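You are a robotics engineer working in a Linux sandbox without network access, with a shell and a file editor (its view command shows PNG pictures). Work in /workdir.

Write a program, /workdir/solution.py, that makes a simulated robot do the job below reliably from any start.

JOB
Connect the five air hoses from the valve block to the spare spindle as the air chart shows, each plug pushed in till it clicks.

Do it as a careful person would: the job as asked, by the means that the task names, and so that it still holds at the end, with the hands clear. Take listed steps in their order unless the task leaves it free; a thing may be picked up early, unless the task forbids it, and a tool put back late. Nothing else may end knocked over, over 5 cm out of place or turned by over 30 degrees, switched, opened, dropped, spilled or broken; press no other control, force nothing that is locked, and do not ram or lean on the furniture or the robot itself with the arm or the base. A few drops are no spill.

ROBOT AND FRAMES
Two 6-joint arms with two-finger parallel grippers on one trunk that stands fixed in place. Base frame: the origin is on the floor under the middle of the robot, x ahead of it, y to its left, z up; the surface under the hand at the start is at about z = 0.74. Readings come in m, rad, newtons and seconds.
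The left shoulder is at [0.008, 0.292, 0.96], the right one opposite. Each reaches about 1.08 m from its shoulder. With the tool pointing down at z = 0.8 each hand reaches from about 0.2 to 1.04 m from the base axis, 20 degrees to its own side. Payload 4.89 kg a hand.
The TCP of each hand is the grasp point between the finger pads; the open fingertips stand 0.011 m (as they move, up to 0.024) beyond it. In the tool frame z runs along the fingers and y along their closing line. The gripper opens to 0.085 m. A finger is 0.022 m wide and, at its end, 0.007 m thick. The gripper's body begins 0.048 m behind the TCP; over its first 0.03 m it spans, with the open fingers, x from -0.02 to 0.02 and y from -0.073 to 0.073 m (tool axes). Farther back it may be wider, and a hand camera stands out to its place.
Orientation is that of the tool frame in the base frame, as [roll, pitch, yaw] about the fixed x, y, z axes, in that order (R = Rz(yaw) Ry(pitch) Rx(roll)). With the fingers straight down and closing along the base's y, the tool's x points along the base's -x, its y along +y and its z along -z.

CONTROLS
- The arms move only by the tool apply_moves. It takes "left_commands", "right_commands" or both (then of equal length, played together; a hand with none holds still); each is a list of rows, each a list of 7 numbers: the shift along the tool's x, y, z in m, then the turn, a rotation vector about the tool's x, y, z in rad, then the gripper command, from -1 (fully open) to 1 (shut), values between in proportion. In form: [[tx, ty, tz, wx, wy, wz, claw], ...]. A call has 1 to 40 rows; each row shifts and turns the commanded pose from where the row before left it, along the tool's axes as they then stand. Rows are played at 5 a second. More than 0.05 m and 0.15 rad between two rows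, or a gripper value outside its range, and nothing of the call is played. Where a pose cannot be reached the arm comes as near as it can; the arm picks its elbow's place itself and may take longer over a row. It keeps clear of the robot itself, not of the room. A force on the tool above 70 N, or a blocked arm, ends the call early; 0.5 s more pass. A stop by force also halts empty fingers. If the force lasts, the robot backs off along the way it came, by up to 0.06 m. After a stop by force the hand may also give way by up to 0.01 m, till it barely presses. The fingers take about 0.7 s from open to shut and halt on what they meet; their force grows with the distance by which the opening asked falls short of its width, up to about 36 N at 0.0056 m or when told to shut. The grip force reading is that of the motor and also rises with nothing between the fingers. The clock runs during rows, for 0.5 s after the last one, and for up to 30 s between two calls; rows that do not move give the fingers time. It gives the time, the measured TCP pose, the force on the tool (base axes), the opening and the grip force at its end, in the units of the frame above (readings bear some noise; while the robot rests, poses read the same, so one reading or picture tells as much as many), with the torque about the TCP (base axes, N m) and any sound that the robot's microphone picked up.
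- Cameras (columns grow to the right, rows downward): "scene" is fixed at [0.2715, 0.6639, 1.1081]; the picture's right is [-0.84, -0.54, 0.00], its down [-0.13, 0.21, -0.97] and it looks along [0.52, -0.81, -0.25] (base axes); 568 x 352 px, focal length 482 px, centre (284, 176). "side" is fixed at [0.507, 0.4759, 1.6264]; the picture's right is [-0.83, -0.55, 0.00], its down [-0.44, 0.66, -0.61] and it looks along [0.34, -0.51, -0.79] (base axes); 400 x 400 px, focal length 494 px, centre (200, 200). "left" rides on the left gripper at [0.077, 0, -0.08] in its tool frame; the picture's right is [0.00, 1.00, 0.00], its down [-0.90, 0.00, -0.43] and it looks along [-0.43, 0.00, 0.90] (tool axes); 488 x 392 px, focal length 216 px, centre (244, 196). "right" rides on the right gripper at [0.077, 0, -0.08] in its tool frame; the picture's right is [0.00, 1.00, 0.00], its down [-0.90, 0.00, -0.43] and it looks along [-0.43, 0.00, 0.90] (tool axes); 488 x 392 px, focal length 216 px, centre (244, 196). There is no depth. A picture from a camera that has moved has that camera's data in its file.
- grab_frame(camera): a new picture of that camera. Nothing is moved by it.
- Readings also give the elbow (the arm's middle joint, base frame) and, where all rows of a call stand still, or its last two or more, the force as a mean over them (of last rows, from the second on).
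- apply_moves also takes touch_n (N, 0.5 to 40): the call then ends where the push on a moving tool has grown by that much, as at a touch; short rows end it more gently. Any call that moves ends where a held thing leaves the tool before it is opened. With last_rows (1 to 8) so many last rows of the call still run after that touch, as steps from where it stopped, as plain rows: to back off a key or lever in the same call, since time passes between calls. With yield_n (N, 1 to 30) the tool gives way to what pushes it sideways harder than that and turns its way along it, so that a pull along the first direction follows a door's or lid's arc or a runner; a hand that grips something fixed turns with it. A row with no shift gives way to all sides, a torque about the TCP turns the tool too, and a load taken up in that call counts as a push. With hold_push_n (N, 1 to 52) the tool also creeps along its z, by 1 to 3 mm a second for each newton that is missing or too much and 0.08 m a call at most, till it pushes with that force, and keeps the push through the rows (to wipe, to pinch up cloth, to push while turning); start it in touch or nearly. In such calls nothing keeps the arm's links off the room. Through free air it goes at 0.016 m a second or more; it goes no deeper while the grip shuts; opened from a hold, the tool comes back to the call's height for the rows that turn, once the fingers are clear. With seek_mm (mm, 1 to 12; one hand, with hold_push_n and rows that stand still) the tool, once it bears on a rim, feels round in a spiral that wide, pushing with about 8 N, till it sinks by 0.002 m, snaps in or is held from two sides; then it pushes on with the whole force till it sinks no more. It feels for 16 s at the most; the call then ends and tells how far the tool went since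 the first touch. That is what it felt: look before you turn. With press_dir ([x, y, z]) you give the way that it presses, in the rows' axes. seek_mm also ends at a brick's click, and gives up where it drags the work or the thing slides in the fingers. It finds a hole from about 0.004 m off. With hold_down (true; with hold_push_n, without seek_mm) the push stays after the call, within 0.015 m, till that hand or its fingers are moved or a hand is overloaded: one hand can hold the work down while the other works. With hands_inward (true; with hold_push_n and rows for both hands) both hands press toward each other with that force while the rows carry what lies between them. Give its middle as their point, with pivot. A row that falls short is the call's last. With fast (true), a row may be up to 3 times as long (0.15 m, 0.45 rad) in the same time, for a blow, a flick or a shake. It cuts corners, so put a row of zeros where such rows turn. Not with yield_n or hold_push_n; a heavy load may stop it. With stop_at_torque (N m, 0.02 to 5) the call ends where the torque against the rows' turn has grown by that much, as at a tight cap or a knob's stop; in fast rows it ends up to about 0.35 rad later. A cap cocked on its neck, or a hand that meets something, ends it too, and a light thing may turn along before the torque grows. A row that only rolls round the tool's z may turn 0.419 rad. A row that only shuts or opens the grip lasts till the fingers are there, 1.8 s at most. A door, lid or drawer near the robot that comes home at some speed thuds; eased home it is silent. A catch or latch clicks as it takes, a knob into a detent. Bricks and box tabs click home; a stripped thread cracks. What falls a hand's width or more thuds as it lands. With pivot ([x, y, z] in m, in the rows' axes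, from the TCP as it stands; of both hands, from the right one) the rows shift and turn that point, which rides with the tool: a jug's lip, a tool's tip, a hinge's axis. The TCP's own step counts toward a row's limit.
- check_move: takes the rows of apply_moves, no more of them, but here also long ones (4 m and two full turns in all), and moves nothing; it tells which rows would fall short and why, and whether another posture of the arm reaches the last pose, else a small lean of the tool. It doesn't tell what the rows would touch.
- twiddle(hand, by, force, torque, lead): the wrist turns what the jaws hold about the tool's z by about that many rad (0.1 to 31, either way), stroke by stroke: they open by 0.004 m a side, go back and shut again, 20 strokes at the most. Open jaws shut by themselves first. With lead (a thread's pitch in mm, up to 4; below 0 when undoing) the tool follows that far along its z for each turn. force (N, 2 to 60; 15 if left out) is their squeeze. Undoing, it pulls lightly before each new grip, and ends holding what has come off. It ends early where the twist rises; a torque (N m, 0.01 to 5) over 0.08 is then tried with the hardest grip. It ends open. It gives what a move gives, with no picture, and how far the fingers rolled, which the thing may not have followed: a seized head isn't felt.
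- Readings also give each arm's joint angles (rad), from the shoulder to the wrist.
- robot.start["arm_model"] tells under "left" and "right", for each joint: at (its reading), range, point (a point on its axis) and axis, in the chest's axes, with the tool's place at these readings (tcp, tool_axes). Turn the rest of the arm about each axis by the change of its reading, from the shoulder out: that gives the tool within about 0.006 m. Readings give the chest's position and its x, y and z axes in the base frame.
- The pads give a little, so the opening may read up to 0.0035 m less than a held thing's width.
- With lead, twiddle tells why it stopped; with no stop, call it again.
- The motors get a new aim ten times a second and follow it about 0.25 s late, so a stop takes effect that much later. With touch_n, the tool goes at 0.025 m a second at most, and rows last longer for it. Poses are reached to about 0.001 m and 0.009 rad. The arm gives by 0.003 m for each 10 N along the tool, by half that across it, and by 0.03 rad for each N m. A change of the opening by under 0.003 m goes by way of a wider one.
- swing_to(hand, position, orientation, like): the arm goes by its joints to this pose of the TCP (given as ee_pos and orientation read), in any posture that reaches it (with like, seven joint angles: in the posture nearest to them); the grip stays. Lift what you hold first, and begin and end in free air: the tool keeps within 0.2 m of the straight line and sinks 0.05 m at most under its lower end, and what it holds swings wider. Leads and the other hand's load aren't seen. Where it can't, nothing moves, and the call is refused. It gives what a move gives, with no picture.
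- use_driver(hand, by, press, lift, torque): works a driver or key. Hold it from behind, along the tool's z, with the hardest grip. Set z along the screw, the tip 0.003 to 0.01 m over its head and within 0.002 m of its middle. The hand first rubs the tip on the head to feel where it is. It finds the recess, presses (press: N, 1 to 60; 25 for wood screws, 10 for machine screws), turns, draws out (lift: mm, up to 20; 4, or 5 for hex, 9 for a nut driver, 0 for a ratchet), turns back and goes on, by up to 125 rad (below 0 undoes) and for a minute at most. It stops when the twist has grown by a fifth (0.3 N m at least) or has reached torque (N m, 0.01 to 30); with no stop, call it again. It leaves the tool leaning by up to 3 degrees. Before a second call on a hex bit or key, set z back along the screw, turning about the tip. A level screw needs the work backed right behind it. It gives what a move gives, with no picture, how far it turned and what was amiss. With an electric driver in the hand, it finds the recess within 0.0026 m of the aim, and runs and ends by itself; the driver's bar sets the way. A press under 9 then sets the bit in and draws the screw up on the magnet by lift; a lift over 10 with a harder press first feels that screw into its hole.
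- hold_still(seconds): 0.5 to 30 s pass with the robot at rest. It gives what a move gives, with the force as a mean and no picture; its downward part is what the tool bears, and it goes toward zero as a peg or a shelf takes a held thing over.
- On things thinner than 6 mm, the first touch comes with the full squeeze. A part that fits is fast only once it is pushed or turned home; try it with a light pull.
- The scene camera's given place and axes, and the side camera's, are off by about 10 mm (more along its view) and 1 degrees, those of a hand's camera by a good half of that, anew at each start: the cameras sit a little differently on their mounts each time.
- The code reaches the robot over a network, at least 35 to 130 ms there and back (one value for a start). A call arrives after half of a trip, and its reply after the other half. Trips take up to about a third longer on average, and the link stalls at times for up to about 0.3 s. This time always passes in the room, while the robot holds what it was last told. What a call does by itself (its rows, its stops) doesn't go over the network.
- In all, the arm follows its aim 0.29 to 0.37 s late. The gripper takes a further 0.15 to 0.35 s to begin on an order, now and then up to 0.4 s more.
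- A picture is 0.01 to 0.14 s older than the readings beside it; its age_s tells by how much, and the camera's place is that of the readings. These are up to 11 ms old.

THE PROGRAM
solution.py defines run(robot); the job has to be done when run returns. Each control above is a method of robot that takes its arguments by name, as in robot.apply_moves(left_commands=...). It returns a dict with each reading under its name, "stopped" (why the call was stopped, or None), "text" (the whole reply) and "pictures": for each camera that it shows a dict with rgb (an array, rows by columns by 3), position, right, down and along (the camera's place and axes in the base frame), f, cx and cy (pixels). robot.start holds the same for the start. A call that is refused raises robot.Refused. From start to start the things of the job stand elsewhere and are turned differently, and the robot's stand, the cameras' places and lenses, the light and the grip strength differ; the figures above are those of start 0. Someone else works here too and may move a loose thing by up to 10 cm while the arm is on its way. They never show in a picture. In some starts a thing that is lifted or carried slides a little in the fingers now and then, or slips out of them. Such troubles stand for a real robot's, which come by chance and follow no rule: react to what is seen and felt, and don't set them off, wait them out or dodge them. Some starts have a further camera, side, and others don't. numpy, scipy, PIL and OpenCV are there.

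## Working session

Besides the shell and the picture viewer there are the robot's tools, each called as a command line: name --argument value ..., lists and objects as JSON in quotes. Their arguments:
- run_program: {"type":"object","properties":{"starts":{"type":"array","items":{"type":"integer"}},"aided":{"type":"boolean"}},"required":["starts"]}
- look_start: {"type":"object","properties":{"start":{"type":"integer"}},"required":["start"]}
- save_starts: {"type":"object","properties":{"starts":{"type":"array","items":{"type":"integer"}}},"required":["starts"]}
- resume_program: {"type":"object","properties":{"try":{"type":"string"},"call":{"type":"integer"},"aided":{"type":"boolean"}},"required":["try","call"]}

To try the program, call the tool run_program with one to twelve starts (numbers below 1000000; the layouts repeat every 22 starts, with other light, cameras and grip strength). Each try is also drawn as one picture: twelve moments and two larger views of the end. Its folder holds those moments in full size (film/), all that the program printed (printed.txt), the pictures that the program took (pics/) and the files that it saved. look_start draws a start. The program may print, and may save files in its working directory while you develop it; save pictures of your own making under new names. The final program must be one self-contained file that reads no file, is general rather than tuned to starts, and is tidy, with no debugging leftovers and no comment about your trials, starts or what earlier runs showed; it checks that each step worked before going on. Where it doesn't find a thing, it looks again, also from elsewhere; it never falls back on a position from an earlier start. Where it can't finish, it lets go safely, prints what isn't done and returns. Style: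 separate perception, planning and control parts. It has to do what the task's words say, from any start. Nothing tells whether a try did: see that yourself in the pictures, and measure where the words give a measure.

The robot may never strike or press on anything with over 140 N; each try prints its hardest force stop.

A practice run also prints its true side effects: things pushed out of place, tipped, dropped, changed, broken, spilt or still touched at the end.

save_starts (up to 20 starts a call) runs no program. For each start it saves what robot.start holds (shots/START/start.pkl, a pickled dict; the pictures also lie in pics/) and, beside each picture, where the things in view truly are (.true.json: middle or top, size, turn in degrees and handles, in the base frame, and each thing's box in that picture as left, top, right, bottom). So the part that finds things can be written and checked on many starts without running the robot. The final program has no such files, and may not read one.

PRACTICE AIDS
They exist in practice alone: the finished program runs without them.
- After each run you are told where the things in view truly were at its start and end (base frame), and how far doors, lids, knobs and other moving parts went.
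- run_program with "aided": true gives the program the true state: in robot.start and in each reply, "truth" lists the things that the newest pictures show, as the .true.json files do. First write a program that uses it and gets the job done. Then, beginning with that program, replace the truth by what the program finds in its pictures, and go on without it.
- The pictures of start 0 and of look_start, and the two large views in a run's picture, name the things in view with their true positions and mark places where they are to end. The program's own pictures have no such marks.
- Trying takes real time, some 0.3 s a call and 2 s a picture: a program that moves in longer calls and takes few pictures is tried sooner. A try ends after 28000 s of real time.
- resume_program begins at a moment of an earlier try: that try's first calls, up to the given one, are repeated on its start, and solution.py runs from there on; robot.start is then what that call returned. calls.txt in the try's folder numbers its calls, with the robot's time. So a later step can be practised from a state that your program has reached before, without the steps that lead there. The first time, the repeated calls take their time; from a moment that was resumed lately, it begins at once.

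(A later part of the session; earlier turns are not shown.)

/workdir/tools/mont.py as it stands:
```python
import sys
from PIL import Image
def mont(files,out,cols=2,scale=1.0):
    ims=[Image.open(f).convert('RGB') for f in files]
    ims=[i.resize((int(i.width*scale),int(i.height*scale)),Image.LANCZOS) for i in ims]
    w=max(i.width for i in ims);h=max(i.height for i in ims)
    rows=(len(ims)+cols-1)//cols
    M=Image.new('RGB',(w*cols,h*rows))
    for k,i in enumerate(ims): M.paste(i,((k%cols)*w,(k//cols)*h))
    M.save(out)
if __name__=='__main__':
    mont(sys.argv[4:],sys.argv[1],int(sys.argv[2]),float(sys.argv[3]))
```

View /workdir/v/b.png

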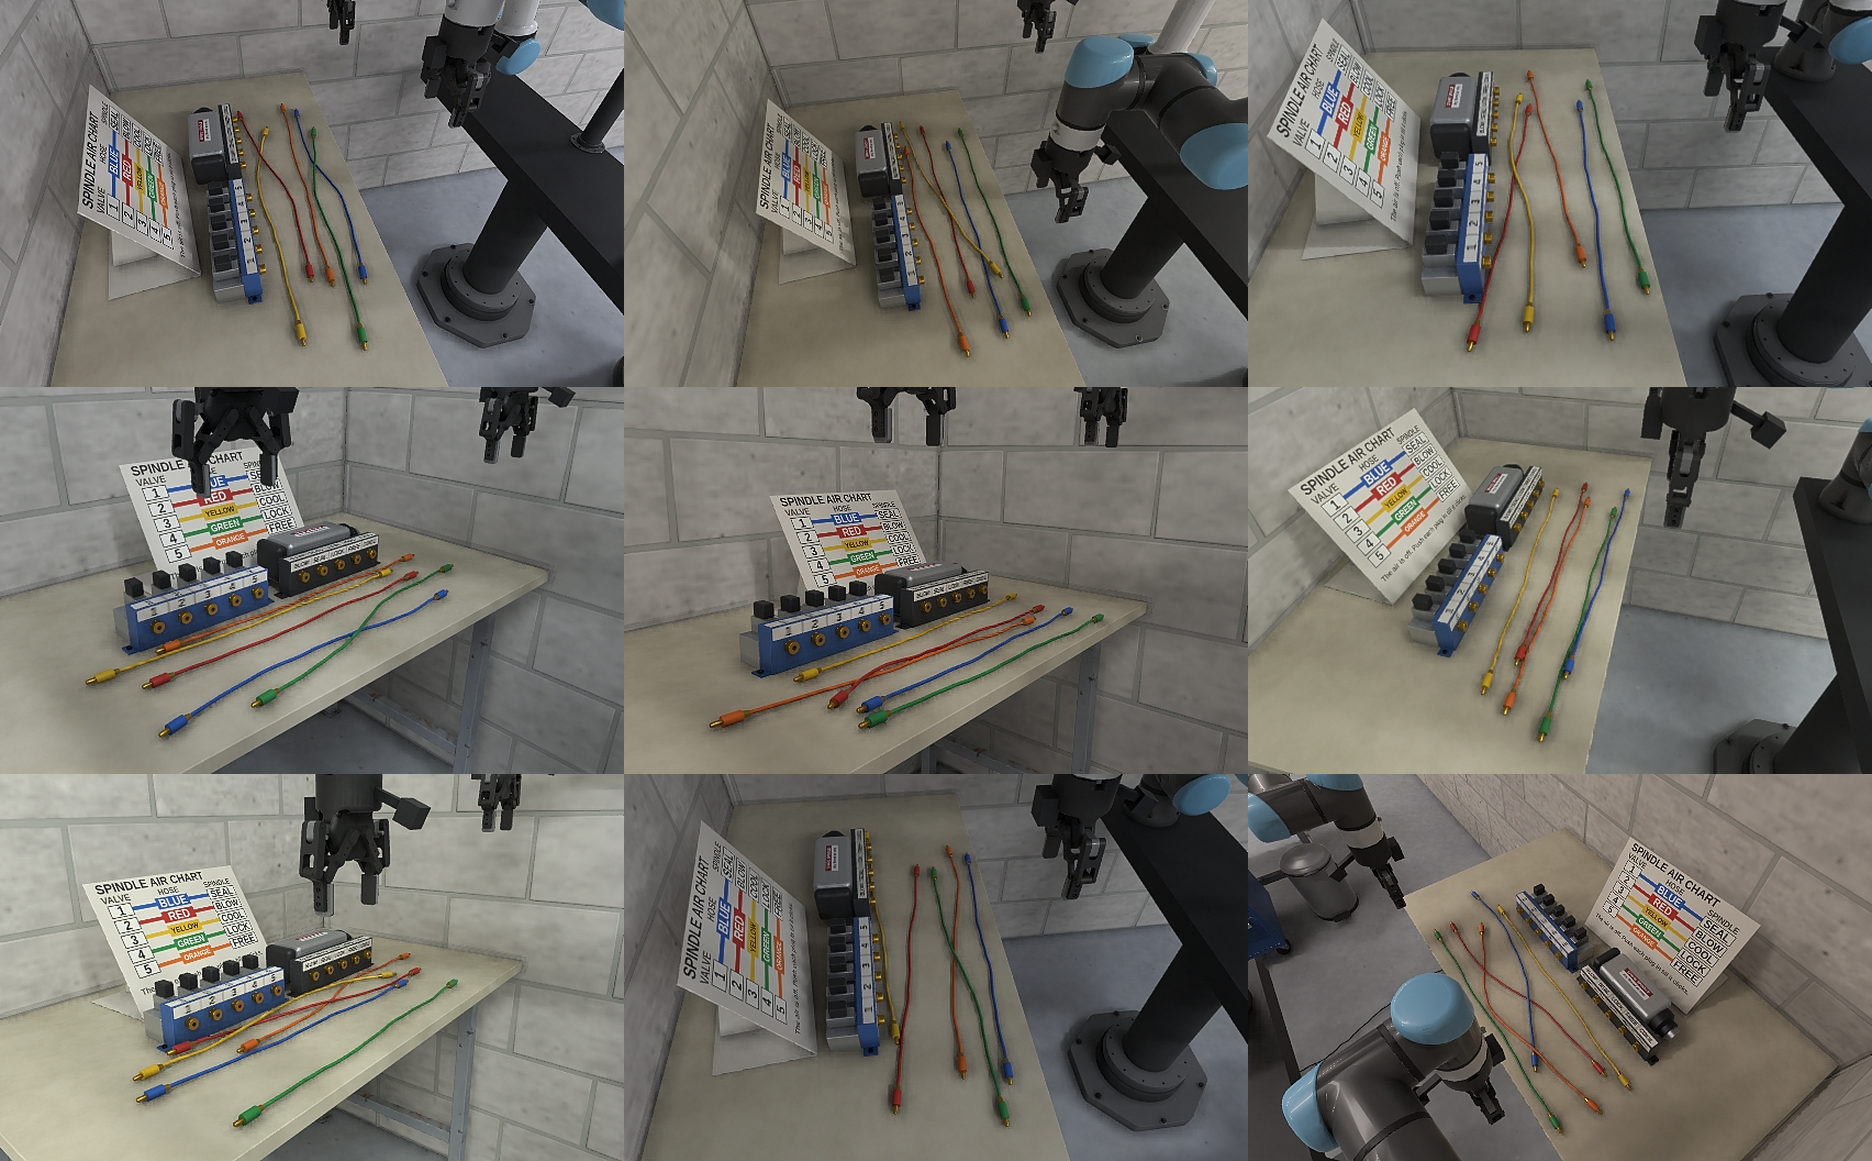

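View /workdir/v/a.png

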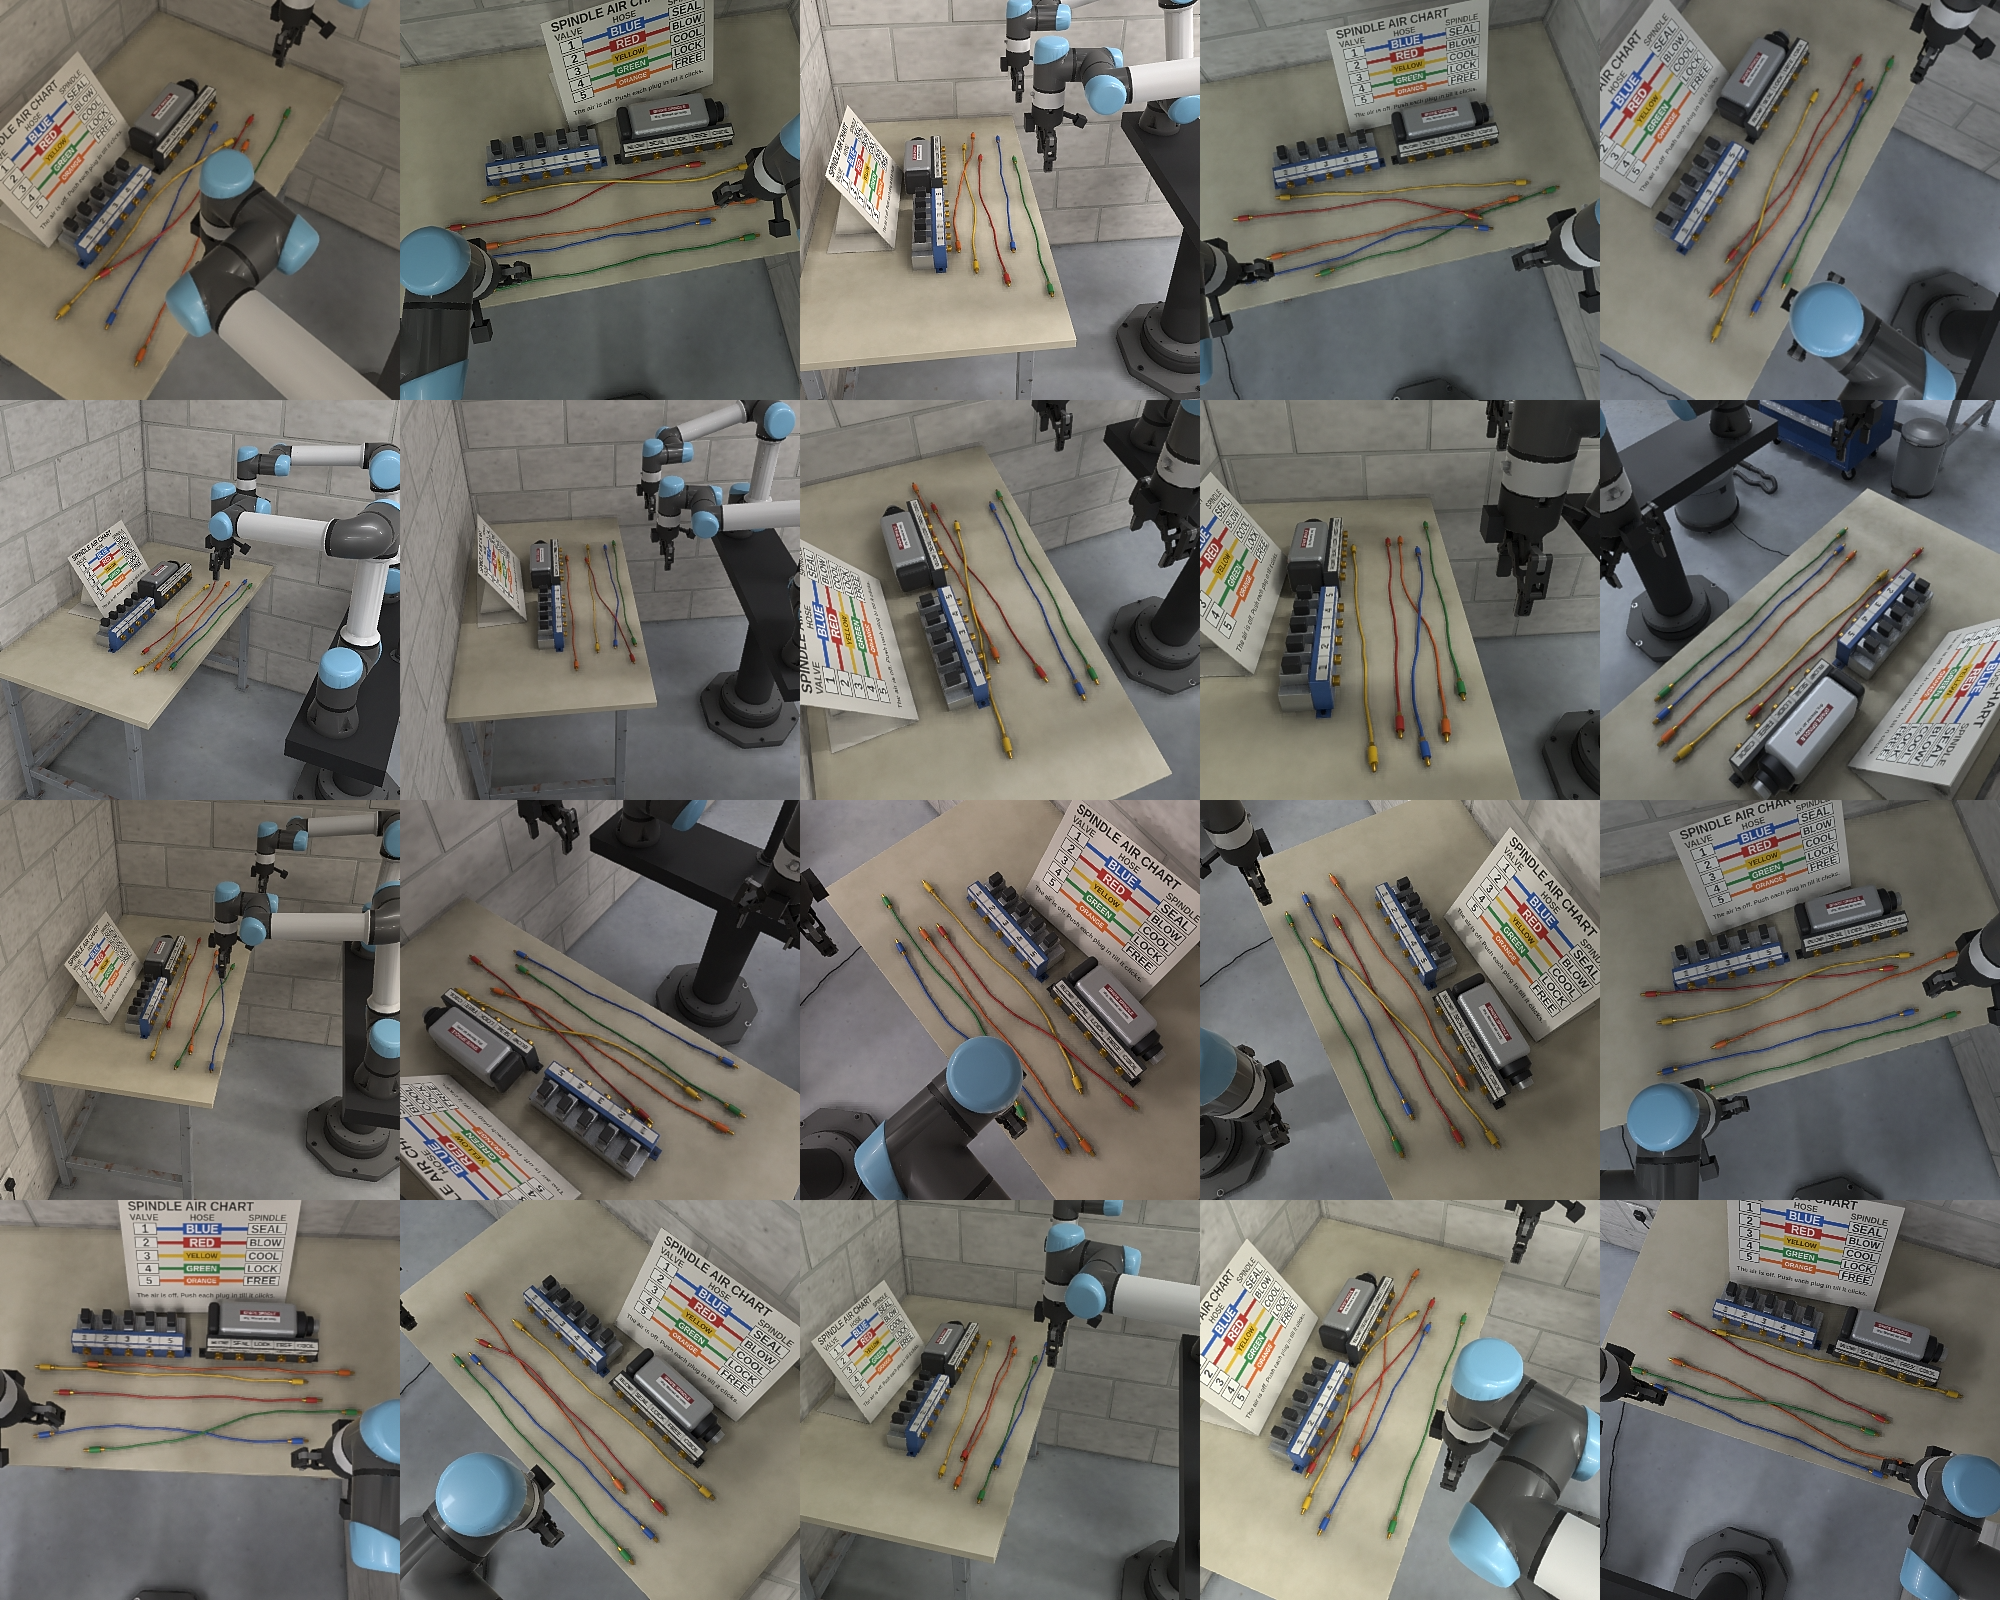

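```bash
cd /workdir; python3 - <<'E'
import pickle,json,glob,numpy as np
names=set()
for s in range(22):
    P={}
    for c in ['scene','side','left','right']:
        t=json.load(open(f'shots/{s}/pics/000_{c}.true.json'))
        for th in t['things']:
            names.add(th['name'])
            if 'plug' in th['name']: P[(th['name'].split()[0],tuple(th['centre']))]=th
    print(s,' '.join(f"{k[0][0]}({k[1][0]:.2f},{k[1][1]:.2f},{k[1][2]:.3f},{v['yaw']:.0f},{v['tilt']})" for k,v in sorted(P.items(),key=lambda kv:(kv[0][1][1]>-0.15,kv[0][1][0]))))
print(names)
E
```

```text
0 b(0.64,-0.56,0.748,179,90) g(0.69,-0.42,0.748,8,90) r(0.76,-0.41,0.748,5,90) y(0.80,-0.39,0.748,179,88) o(0.86,-0.62,0.748,10,90) b(0.68,0.09,0.748,-2,90) r(0.70,0.22,0.748,173,90) g(0.77,0.24,0.748,166,90) o(0.78,0.04,0.748,174,90) y(0.89,0.27,0.748,-6,90)
1 g(0.69,-0.53,0.748,-175,90) o(0.74,-0.36,0.748,-173,90) r(0.77,-0.45,0.748,4,90) y(0.79,-0.34,0.748,-26,89) b(0.85,-0.37,0.748,7,90) g(0.62,0.13,0.748,7,90) o(0.65,0.30,0.748,9,90) b(0.76,0.27,0.748,-171,90) r(0.84,0.18,0.748,157,90) y(0.87,0.31,0.748,173,90)
2 g(0.64,-0.39,0.748,-179,90) b(0.70,-0.29,0.748,0,90) o(0.73,-0.42,0.748,179,90) y(0.83,-0.42,0.748,5,90) r(0.85,-0.30,0.748,-1,90) g(0.62,0.28,0.748,3,90) b(0.71,0.35,0.748,178,90) o(0.73,0.25,0.748,1,90) r(0.80,0.33,0.748,178,90) y(0.85,0.24,0.748,-172,90)
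3 g(0.63,-0.32,0.748,180,90) b(0.67,-0.48,0.748,6,90) r(0.75,-0.34,0.748,171,90) o(0.77,-0.51,0.748,174,90) y(0.81,-0.43,0.748,174,90) g(0.62,0.35,0.748,2,90) b(0.70,0.17,0.748,149,90) r(0.73,0.30,0.748,5,90) y(0.81,0.24,0.748,1,90) o(0.86,0.15,0.748,3,90)
4 b(0.66,-0.25,0.748,-31,88) r(0.69,-0.23,0.754,-13,94) o(0.72,-0.35,0.748,-180,90) g(0.72,-0.46,0.748,-175,90) y(0.76,-0.39,0.748,169,90) g(0.63,0.20,0.748,7,90) b(0.65,0.39,0.748,-178,90) o(0.70,0.32,0.748,2,90) r(0.83,0.39,0.748,174,90) y(0.86,0.27,0.748,-8,90)
5 g(0.68,-0.49,0.748,-178,90) b(0.69,-0.38,0.748,2,90) o(0.72,-0.39,0.748,177,90) r(0.76,-0.45,0.748,-1,90) y(0.82,-0.30,0.748,4,90) g(0.64,0.17,0.748,4,90) b(0.68,0.27,0.748,-180,90) y(0.73,0.36,0.748,-174,90) o(0.78,0.28,0.748,-15,90) r(0.79,0.19,0.748,171,90)
6 g(0.62,-0.34,0.748,176,90) b(0.65,-0.36,0.748,176,90) o(0.72,-0.31,0.748,2,90) r(0.78,-0.35,0.748,11,90) y(0.79,-0.25,0.748,170,90) g(0.65,0.33,0.748,-2,90) b(0.69,0.28,0.748,0,90) o(0.70,0.35,0.748,-176,90) y(0.75,0.40,0.748,-11,90) r(0.79,0.29,0.748,175,90)
7 g(0.63,-0.44,0.748,178,90) b(0.68,-0.41,0.748,0,90) y(0.76,-0.42,0.748,178,90) r(0.77,-0.32,0.748,7,89) o(0.86,-0.34,0.748,180,90) g(0.63,0.23,0.748,7,90) r(0.65,0.31,0.748,-173,90) b(0.70,0.23,0.748,173,90) y(0.77,0.24,0.748,0,90) o(0.85,0.33,0.748,1,90)
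8 g(0.63,-0.40,0.748,178,90) b(0.67,-0.36,0.748,7,90) y(0.80,-0.32,0.748,172,90) r(0.84,-0.42,0.748,-177,90) o(0.88,-0.53,0.748,-178,90) g(0.64,0.26,0.748,0,90) b(0.69,0.29,0.748,150,90) r(0.76,0.22,0.748,10,90) o(0.84,0.13,0.748,0,90) y(0.89,0.34,0.748,-3,90)
9 g(0.63,-0.46,0.748,178,90) b(0.68,-0.31,0.748,179,90) o(0.72,-0.37,0.748,175,90) r(0.76,-0.37,0.748,0,90) y(0.86,-0.33,0.748,-177,90) g(0.65,0.20,0.748,0,90) o(0.69,0.29,0.748,-4,90) b(0.73,0.33,0.748,5,90) r(0.77,0.28,0.748,178,90) y(0.82,0.33,0.748,5,90)
10 g(0.65,-0.38,0.748,179,90) b(0.69,-0.41,0.748,9,90) o(0.73,-0.44,0.748,180,90) y(0.79,-0.44,0.748,175,90) r(0.84,-0.28,0.748,-2,90) g(0.65,0.29,0.748,1,90) b(0.69,0.23,0.748,152,90) o(0.73,0.23,0.748,1,90) y(0.84,0.23,0.748,-3,90) r(0.87,0.36,0.748,176,90)
11 g(0.65,-0.25,0.748,-8,90) b(0.72,-0.23,0.748,19,90) o(0.74,-0.34,0.748,-179,90) r(0.84,-0.44,0.748,1,90) y(0.86,-0.28,0.748,-180,90) b(0.62,0.41,0.748,-176,90) o(0.72,0.33,0.748,-8,88) g(0.75,0.41,0.748,172,90) r(0.83,0.21,0.748,-176,90) y(0.85,0.38,0.748,2,90)
12 b(0.67,-0.42,0.748,13,90) g(0.71,-0.38,0.748,178,90) r(0.76,-0.52,0.748,-5,90) o(0.80,-0.39,0.748,-1,88) y(0.86,-0.46,0.748,7,90) b(0.62,0.22,0.748,156,90) g(0.72,0.28,0.748,0,90) y(0.74,0.18,0.748,175,90) o(0.77,0.28,0.748,-176,90) r(0.85,0.12,0.748,171,90)
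13 g(0.65,-0.29,0.748,-16,90) b(0.68,-0.41,0.748,-6,90) o(0.72,-0.44,0.748,177,90) y(0.80,-0.33,0.748,159,90) r(0.86,-0.43,0.748,-173,90) b(0.67,0.23,0.748,171,90) g(0.71,0.37,0.748,173,90) o(0.74,0.22,0.748,-1,90) r(0.78,0.20,0.748,-3,90) y(0.83,0.33,0.748,1,90)
14 g(0.65,-0.38,0.748,179,90) b(0.71,-0.32,0.748,107,90) r(0.78,-0.43,0.748,2,90) y(0.85,-0.46,0.748,7,90) o(0.85,-0.32,0.748,2,90) g(0.65,0.28,0.748,1,90) y(0.69,0.18,0.748,-148,88) b(0.72,0.32,0.748,15,90) r(0.77,0.22,0.748,-179,90) o(0.81,0.34,0.748,-174,90)
15 g(0.64,-0.45,0.748,-179,90) b(0.67,-0.34,0.748,7,90) o(0.80,-0.50,0.748,-175,90) r(0.80,-0.33,0.748,171,90) y(0.83,-0.38,0.748,170,90) g(0.62,0.22,0.748,3,90) b(0.69,0.30,0.748,150,90) o(0.72,0.16,0.748,8,90) y(0.82,0.28,0.748,-6,90) r(0.90,0.31,0.748,-10,90)
16 b(0.68,-0.35,0.748,-178,90) g(0.76,-0.49,0.748,178,90) r(0.79,-0.39,0.748,1,90) y(0.83,-0.36,0.748,178,90) o(0.86,-0.48,0.748,179,90) g(0.63,0.16,0.748,6,90) b(0.67,0.29,0.748,12,90) r(0.78,0.25,0.748,180,90) y(0.85,0.31,0.748,0,90) o(0.86,0.18,0.748,1,90)
17 g(0.62,-0.43,0.748,176,90) b(0.69,-0.44,0.748,9,90) o(0.72,-0.31,0.748,173,90) r(0.76,-0.41,0.748,178,90) y(0.86,-0.47,0.748,-178,90) g(0.65,0.23,0.748,-2,90) b(0.68,0.21,0.748,153,90) r(0.73,0.23,0.748,19,89) o(0.79,0.36,0.748,-4,90) y(0.83,0.20,0.748,3,90)
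18 b(0.64,-0.43,0.748,-1,90) g(0.66,-0.32,0.748,178,90) o(0.74,-0.35,0.748,179,90) r(0.77,-0.43,0.748,2,90) y(0.85,-0.38,0.748,-177,90) b(0.66,0.21,0.748,177,90) g(0.67,0.34,0.748,0,90) o(0.75,0.31,0.748,1,90) r(0.76,0.21,0.748,180,90) y(0.80,0.28,0.748,5,90)
19 g(0.65,-0.43,0.748,-179,90) b(0.74,-0.35,0.748,32,90) r(0.77,-0.46,0.748,-3,90) y(0.81,-0.39,0.748,-31,90) o(0.86,-0.56,0.748,-5,90) g(0.63,0.24,0.748,2,90) b(0.79,0.29,0.748,18,90) o(0.79,0.10,0.748,-178,90) y(0.84,0.26,0.748,-178,90) r(0.88,0.18,0.748,177,90)
20 b(0.62,-0.33,0.748,14,90) o(0.66,-0.37,0.748,-178,90) g(0.72,-0.28,0.748,-2,90) r(0.76,-0.29,0.748,-9,90) y(0.89,-0.46,0.748,-178,90) b(0.66,0.31,0.748,44,90) g(0.68,0.39,0.748,180,90) o(0.74,0.29,0.748,-3,90) y(0.86,0.20,0.748,4,90) r(0.87,0.34,0.748,170,90)
21 g(0.62,-0.29,0.748,178,90) o(0.71,-0.31,0.748,-168,90) r(0.78,-0.25,0.748,3,90) y(0.81,-0.31,0.748,176,90) g(0.63,0.38,0.748,0,90) b(0.66,-0.14,0.748,152,90) r(0.69,0.38,0.748,176,90) o(0.76,0.32,0.748,-26,90) b(0.81,0.47,0.748,8,90) y(0.85,0.36,0.748,-2,90)
{'blue air hose', 'green air hose', 'yellow hose plug', 'blue hose plug', 'green hose plug', 'orange air hose', 'orange hose plug', 'red air hose', 'yellow air hose', 'red hose plug'}
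```

look_start --start 3

```text
time_s: 0.0
left_ee_pos: [0.631, 0.2173, 1.0728]
left_orientation: [3.141, 0.0, 3.142]
left_wrist_force: [0.3, -0.3, 0.5]
left_wrist_torque: [0.02, -0.02, -0.01]
left_width: 0.0853
left_grip_force: 0.1
left_joint angles: [0.119, 0.244, 0.0, 1.473, 1.719, 1.571, 0.119]
left_elbow: [0.161, 0.402, 1.3705]
right_ee_pos: [0.6309, -0.2818, 1.0228]
right_orientation: [3.141, 0.0, -3.141]
right_wrist_force: [-0.6, 0.5, 0.2]
right_wrist_torque: [-0.01, 0.0, -0.04]
right_width: 0.0852
right_grip_force: 0.2
right_joint angles: [0.007, 0.227, 0.0, 1.627, 1.854, 1.571, 0.007]
right_elbow: [0.1553, -0.4158, 1.3741]
chest position: [0.0, 0.0001, 0.9599]
chest axes: [[1.0, 0.0, 0.0], [0.0, 1.0, 0.0], [0.0, 0.0, 1.0]]
pictures: runs/003_start3/pics/000_scene.png, runs/003_start3/pics/000_right.png, runs/003_start3/pics/000_left.png, runs/003_start3/pics/000_side.png
```

```bash
cd /workdir; cat > solution.py <<'E'
import numpy as np, pickle, time
from scipy.spatial.transform import Rotation as Rot
def R_of(yaw, pitch=0.0):
    # yaw: heading of -tool x; pitch>0: fingers lean forward
    return (Rot.from_euler('z',yaw)*Rot.from_euler('y',-pitch)).as_matrix()@np.diag([-1.,1,-1])
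class Bot:
    def __init__(s,robot):
        s.r=robot; s.last=robot.start; s.claw={'left':-1.,'right':-1.}; s.log=[]
    def pose(s,h):
        return np.array(s.last[h+'_ee_pos']),Rot.from_euler('xyz',s.last[h+'_orientation']).as_matrix()
    def rows(s,h,p1,R1,step=0.04,turn=0.13):
        p0,R0=s.pose(h); w=Rot.from_matrix(R0.T@R1).as_rotvec(); d=np.asarray(p1)-p0
        n=int(max(1,np.ceil(np.linalg.norm(d)/step),np.ceil(np.linalg.norm(w)/turn)))
        return [list((R0@Rot.from_rotvec(w*i/n).as_matrix()).T@d/n)+list(w/n)+[s.claw[h]] for i in range(n)]
    def go(s,h,p,R,step=0.04,**k):
        t=time.time()
        s.last=s.r.apply_moves(**{h+'_commands':s.rows(h,p,R,step)},**k)
        q,Q=s.pose(h)
        print(h,np.round(p,4),'err',np.round((q-p)*1e3,1),np.round(Rot.from_matrix(Q@R.T).as_rotvec(),4),s.last['stopped'],list(s.last['pictures']),s.last['time_s'],round(time.time()-t,1))
    def pic(s,h,tag):
        t=time.time()
        r=s.r.grab_frame(camera=h); p=dict(r['pictures'][h]); p['pose']=s.pose(h); p['tag']=tag;p['hand']=h
        s.log.append(p); print('pic',round(time.time()-t,1),[k for k in r])
def run(robot):
    b=Bot(robot)
    b.go('right',[0.6,-0.45,1.05],R_of(0))
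    for p,y,pi in [([0.72,0.1,1.0],0,0),([0.78,0.1,0.9],0,0),([0.80,0.1,0.83],0,0),([0.80,0.1,0.81],0,0.5),([0.80,0.15,0.85],-0.6,0.0),([0.80,0.05,0.85],0.6,0.0),([0.85,0.0,0.95],0,0.8),([0.75,0.25,0.9],1.57,0.),([0.6,0.35,1.05],0,0)]:
        b.go('left',p,R_of(y,pi)); b.pic('left','')
    print(b.last['text'])
    for p,y,pi in [([0.72,-0.2,1.0],0,0),([0.78,-0.2,0.9],0,0),([0.80,-0.2,0.83],0,0),([0.80,-0.2,0.81],0,0.5),([0.80,-0.15,0.85],-0.6,0.0),([0.80,-0.25,0.85],0.6,0.0),([0.85,-0.1,0.95],0,0.8),([0.75,-0.3,0.9],-1.57,0.)]:
        b.go('right',p,R_of(y,pi)); b.pic('right','')
    pickle.dump(b.log,open('log.pkl','wb'))
E
```

```text
(no output)
```

run_program --starts '[3]' --aided true

```text
start 3: the program ran to its end; ended at 40 s after 35 calls; force stops 0; side effects: none; picture: runs/004_start3/film.png
truly, at the start (base frame, m): green air hose middle [0.627, 0.015, 0.744]; green hose plug middle [0.623, 0.349, 0.748], turned 2.0 degrees; green hose plug middle [0.629, -0.318, 0.748], turned 180.0 degrees; blue air hose middle [0.685, -0.157, 0.744]; blue hose plug middle [0.699, 0.165, 0.748], turned 149.0 degrees; blue hose plug middle [0.672, -0.478, 0.748], turned 6.0 degrees; orange air hose middle [0.824, -0.184, 0.745]; orange hose plug middle [0.856, 0.146, 0.748], turned 3.0 degrees; orange hose plug middle [0.766, -0.511, 0.748], turned 174.0 degrees; red air hose middle [0.754, -0.023, 0.744]; red hose plug middle [0.732, 0.297, 0.748], turned 5.0 degrees; red hose plug middle [0.751, -0.343, 0.748], turned 171.0 degrees; yellow air hose middle [0.806, -0.095, 0.744]; yellow hose plug middle [0.811, 0.237, 0.748], turned 1.0 degrees; yellow hose plug middle [0.805, -0.428, 0.748], turned 174.0 degrees
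truly, at the end (base frame, m): green air hose middle [0.627, 0.015, 0.744]; green hose plug middle [0.623, 0.349, 0.748], turned 2.0 degrees; green hose plug middle [0.629, -0.318, 0.748], turned 180.0 degrees; blue air hose middle [0.685, -0.157, 0.744]; blue hose plug middle [0.699, 0.165, 0.748], turned 149.0 degrees; blue hose plug middle [0.672, -0.478, 0.748], turned 6.0 degrees; orange air hose middle [0.824, -0.184, 0.745]; orange hose plug middle [0.856, 0.146, 0.748], turned 3.0 degrees; orange hose plug middle [0.766, -0.511, 0.748], turned 174.0 degrees; red air hose middle [0.754, -0.023, 0.744]; red hose plug middle [0.732, 0.297, 0.748], turned 5.0 degrees; red hose plug middle [0.751, -0.343, 0.748], turned 171.0 degrees; yellow air hose middle [0.806, -0.095, 0.744]; yellow hose plug middle [0.811, 0.237, 0.748], turned 1.0 degrees; yellow hose plug middle [0.805, -0.428, 0.748], turned 174.0 degrees; air chart middle [1.13, -0.078, 0.873], turned -91.0 degrees
.85] err [ 0.5  0.9 -0.5] [0.0074 0.0027 0.0056] None [] 12.5 2.4
pic 1.4 ['stopped', 'text', 'taken', 'truth', 'pictures']
left [0.85 0.   0.95] err [ 0.2 -0.6  1. ] [-0.0025 -0.003   0.001 ] None [] 14.9 2.6
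pic 1.3 ['stopped', 'text', 'taken', 'truth', 'pictures']
left [0.75 0.25 0.9 ] err [-0.3  0.2 -0.3] [-0.001   0.0016 -0.0004] None [] 18.5 3.0
pic 2.0 ['stopped', 'text', 'taken', 'truth', 'pictures']
left [0.6  0.35 1.05] err [ 0.1 -0.2 -0.5] [-0.0006  0.     -0.0006] None [] 21.9 2.7
pic 1.1 ['stopped', 'text', 'taken', 'truth', 'pictures']
time_s: 21.9
left_ee_pos: [0.6001, 0.3498, 1.0495]
left_orientation: [-3.141, 0.0, 3.141]
left_wrist_force: [-0.8, 0.2, -0.1]
left_wrist_torque: [0.01, 0.0, -0.02]
left_width: 0.0853
left_grip_force: 0.1
left_joint angles: [-0.119, 0.11, 0.0, 1.695, 1.805, 1.571, -0.119]
left_elbow: [0.1073, 0.4194, 1.382]
right_ee_pos: [0.5986, -0.45, 1.0495]
right_orientation: [3.141, 0.0, -3.141]
right_wrist_force: [-1.2, 0.3, 1.5]
right_wrist_torque: [0.0, 0.0, 0.04]
right_width: 0.0852
right_grip_force: 0.0
right_joint angles: [-0.307, 0.098, 0.0, 1.709, 1.806, 1.571, -0.307]
right_elbow: [0.1019, -0.427, 1.385]
left joints allow a turn about the tool's z of: [2.793, -3.142]
chest position: [0.0, 0.0001, 0.9599]
chest axes: [[1.0, 0.0001, 0.0], [-0.0001, 1.0, 0.0], [0.0, 0.0, 1.0]]
right [ 0.72 -0.2   1.  ] err [ 2.2 -0.2 -0.2] [-0.0016  0.002   0.0006] None [] 24.4 3.2
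pic 1.4 ['stopped', 'text', 'taken', 'truth', 'pictures']
right [ 0.78 -0.2   0.9 ] err [1.  0.1 1.3] [0.0006 0.002  0.0006] None [] 25.9 1.7
pic 1.2 ['stopped', 'text', 'taken', 'truth', 'pictures']
right [ 0.8  -0.2   0.83] err [0.4 0.8 0. ] [0.0006 0.002  0.0006] None [] 27.1 1.1
pic 1.3 ['stopped', 'text', 'taken', 'truth', 'pictures']
right [ 0.8  -0.2   0.81] err [-1.  -0.2 -0.2] [-0.0004 -0.004   0.0002] None [] 28.7 1.2
pic 1.1 ['stopped', 'text', 'taken', 'truth', 'pictures']
right [ 0.8  -0.15  0.85] err [-0.6 -0.6 -0.6] [ 0.0001 -0.0062 -0.0036] None [] 30.7 1.8
pic 1.5 ['stopped', 'text', 'taken', 'truth', 'pictures']
right [ 0.8  -0.25  0.85] err [0.5 0.1 0.5] [0.004  0.0076 0.0056] None [] 33.5 3.1
pic 1.3 ['stopped', 'text', 'taken', 'truth', 'pictures']
right [ 0.85 -0.1   0.95] err [0.8 0.  0.2] [-0.0025  0.001  -0.0062] None [] 35.9 2.5
pic 1.4 ['stopped', 'text', 'taken', 'truth', 'pictures']
right [ 0.75 -0.3   0.9 ] err [ 0.5  0.  -0.5] [ 0.     -0.0056  0.0014] None [] 39.5 3.9
pic 1.2 ['stopped', 'text', 'taken', 'truth', 'pictures']
```

```bash
cd /workdir; ls -R runs/004_start3 | head -80; cat runs/004_start3/calls.txt | head -8; head -c 1500 runs/004_start3/printed.txt; python3 tools/mont.py v/a.png 3 1.4 $(ls runs/004_start3/pics/*left.png | tail -9);  python3 tools/mont.py v/b.png 3 1.4 $(ls runs/004_start3/pics/*right.png | tail -8)
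```

```text
runs/004_start3:
calls.txt
film
film.png
log.pkl
pics
printed.txt
solution.py

runs/004_start3/film:
00_0s.png
01_6s.png
02_6s.png
03_13s.png
04_19s.png
05_19s.png
06_24s.png
07_24s.png
08_31s.png
09_36s.png
10_36s.png
11_40s.png

runs/004_start3/pics:
000_left.json
000_left.png
000_right.json
000_right.png
000_scene.json
000_scene.png
000_side.json
000_side.png
003_left.json
003_left.png
005_left.json
005_left.png
008_left.json
008_left.png
010_left.json
010_left.png
012_left.json
012_left.png
015_left.json
015_left.png
017_left.json
017_left.png
020_left.json
020_left.png
022_left.json
022_left.png
025_right.json
025_right.png
027_right.json
027_right.png
029_right.json
029_right.png
031_right.json
031_right.png
034_right.json
034_right.png
036_right.json
036_right.png
039_right.json
039_right.png
041_right.json
041_right.png
1 1.8 s apply_moves
2 3.5 s apply_moves
3 3.5 s grab_frame
4 4.9 s apply_moves
5 5.0 s grab_frame
6 6.1 s apply_moves
7 6.2 s grab_frame
8 7.7 s apply_moves
right [ 0.6  -0.45  1.05] err [-1.5 -0.2 -0.1] [ 0.0016 -0.001   0.0006] None [] 1.8 2.1
left [0.72 0.1  1.  ] err [-0.5 -1.3 -1.5] [0.0016 0.002  0.0004] None [] 3.5 1.9
pic 1.2 ['stopped', 'text', 'taken', 'truth', 'pictures']
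left [0.78 0.1  0.9 ] err [ 1.3 -0.5 -1.6] [0.0006 0.002  0.0004] None [] 4.9 1.6
pic 1.3 ['stopped', 'text', 'taken', 'truth', 'pictures']
left [0.8  0.1  0.83] err [0.6 1.3 0.7] [-0.0036 -0.005   0.0006] None [] 6.1 1.3
pic 1.4 ['stopped', 'text', 'taken', 'truth', 'pictures']
left [0.8  0.1  0.81] err [-0.3  0.6  1.9] [-0.0032 -0.001  -0.0013] None [] 7.7 1.3
pic 1.1 ['stopped', 'text', 'taken', 'truth', 'pictures']
left [0.8  0.15 0.85] err [-1.2 -0.4  0.9] [-0.0013  0.0009 -0.0036] None [] 9.7 1.6
pic 1.2 ['stopped', 'text', 'taken', 'truth', 'pictures']
left [0.8  0.05 0.85] err [ 0.5  0.9 -0.5] [0.0074 0.0027 0.0056] None [] 12.5 2.4
pic 1.4 ['stopped', 'text', 'taken', 'truth', 'pictures']
left [0.85 0.   0.95] err [ 0.2 -0.6  1. ] [-0.0025 -0.003   0.001 ] None [] 14.9 2.6
pic 1.3 ['stopped', 'text', 'taken', 'truth', 'pictures']
left [0.75 0.25 0.9 ] err [-0.3  0.2 -0.3] [-0.001   0.0016 -0.0004] None [] 18.5 3.0
pic 2.0 ['stopped', 'text', 'taken', 'truth', 'pictures']
left [0.6  0.35 1.05] err [ 0.1 -0.2 -0.5] [-0.0006  0.     -0.0006] None [] 21.9 2.7
pic 1.1 ['stopped', 'text', 'taken', 'truth', 'pictures']
time_s: 21.9
left_ee_pos: [0.6001, 0.3498, 1.0495]
left_orientation: [-3.141, 0.0, 3.141]
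left_wrist_force: [-0.8, 0.2, -0.1]
left_w
```

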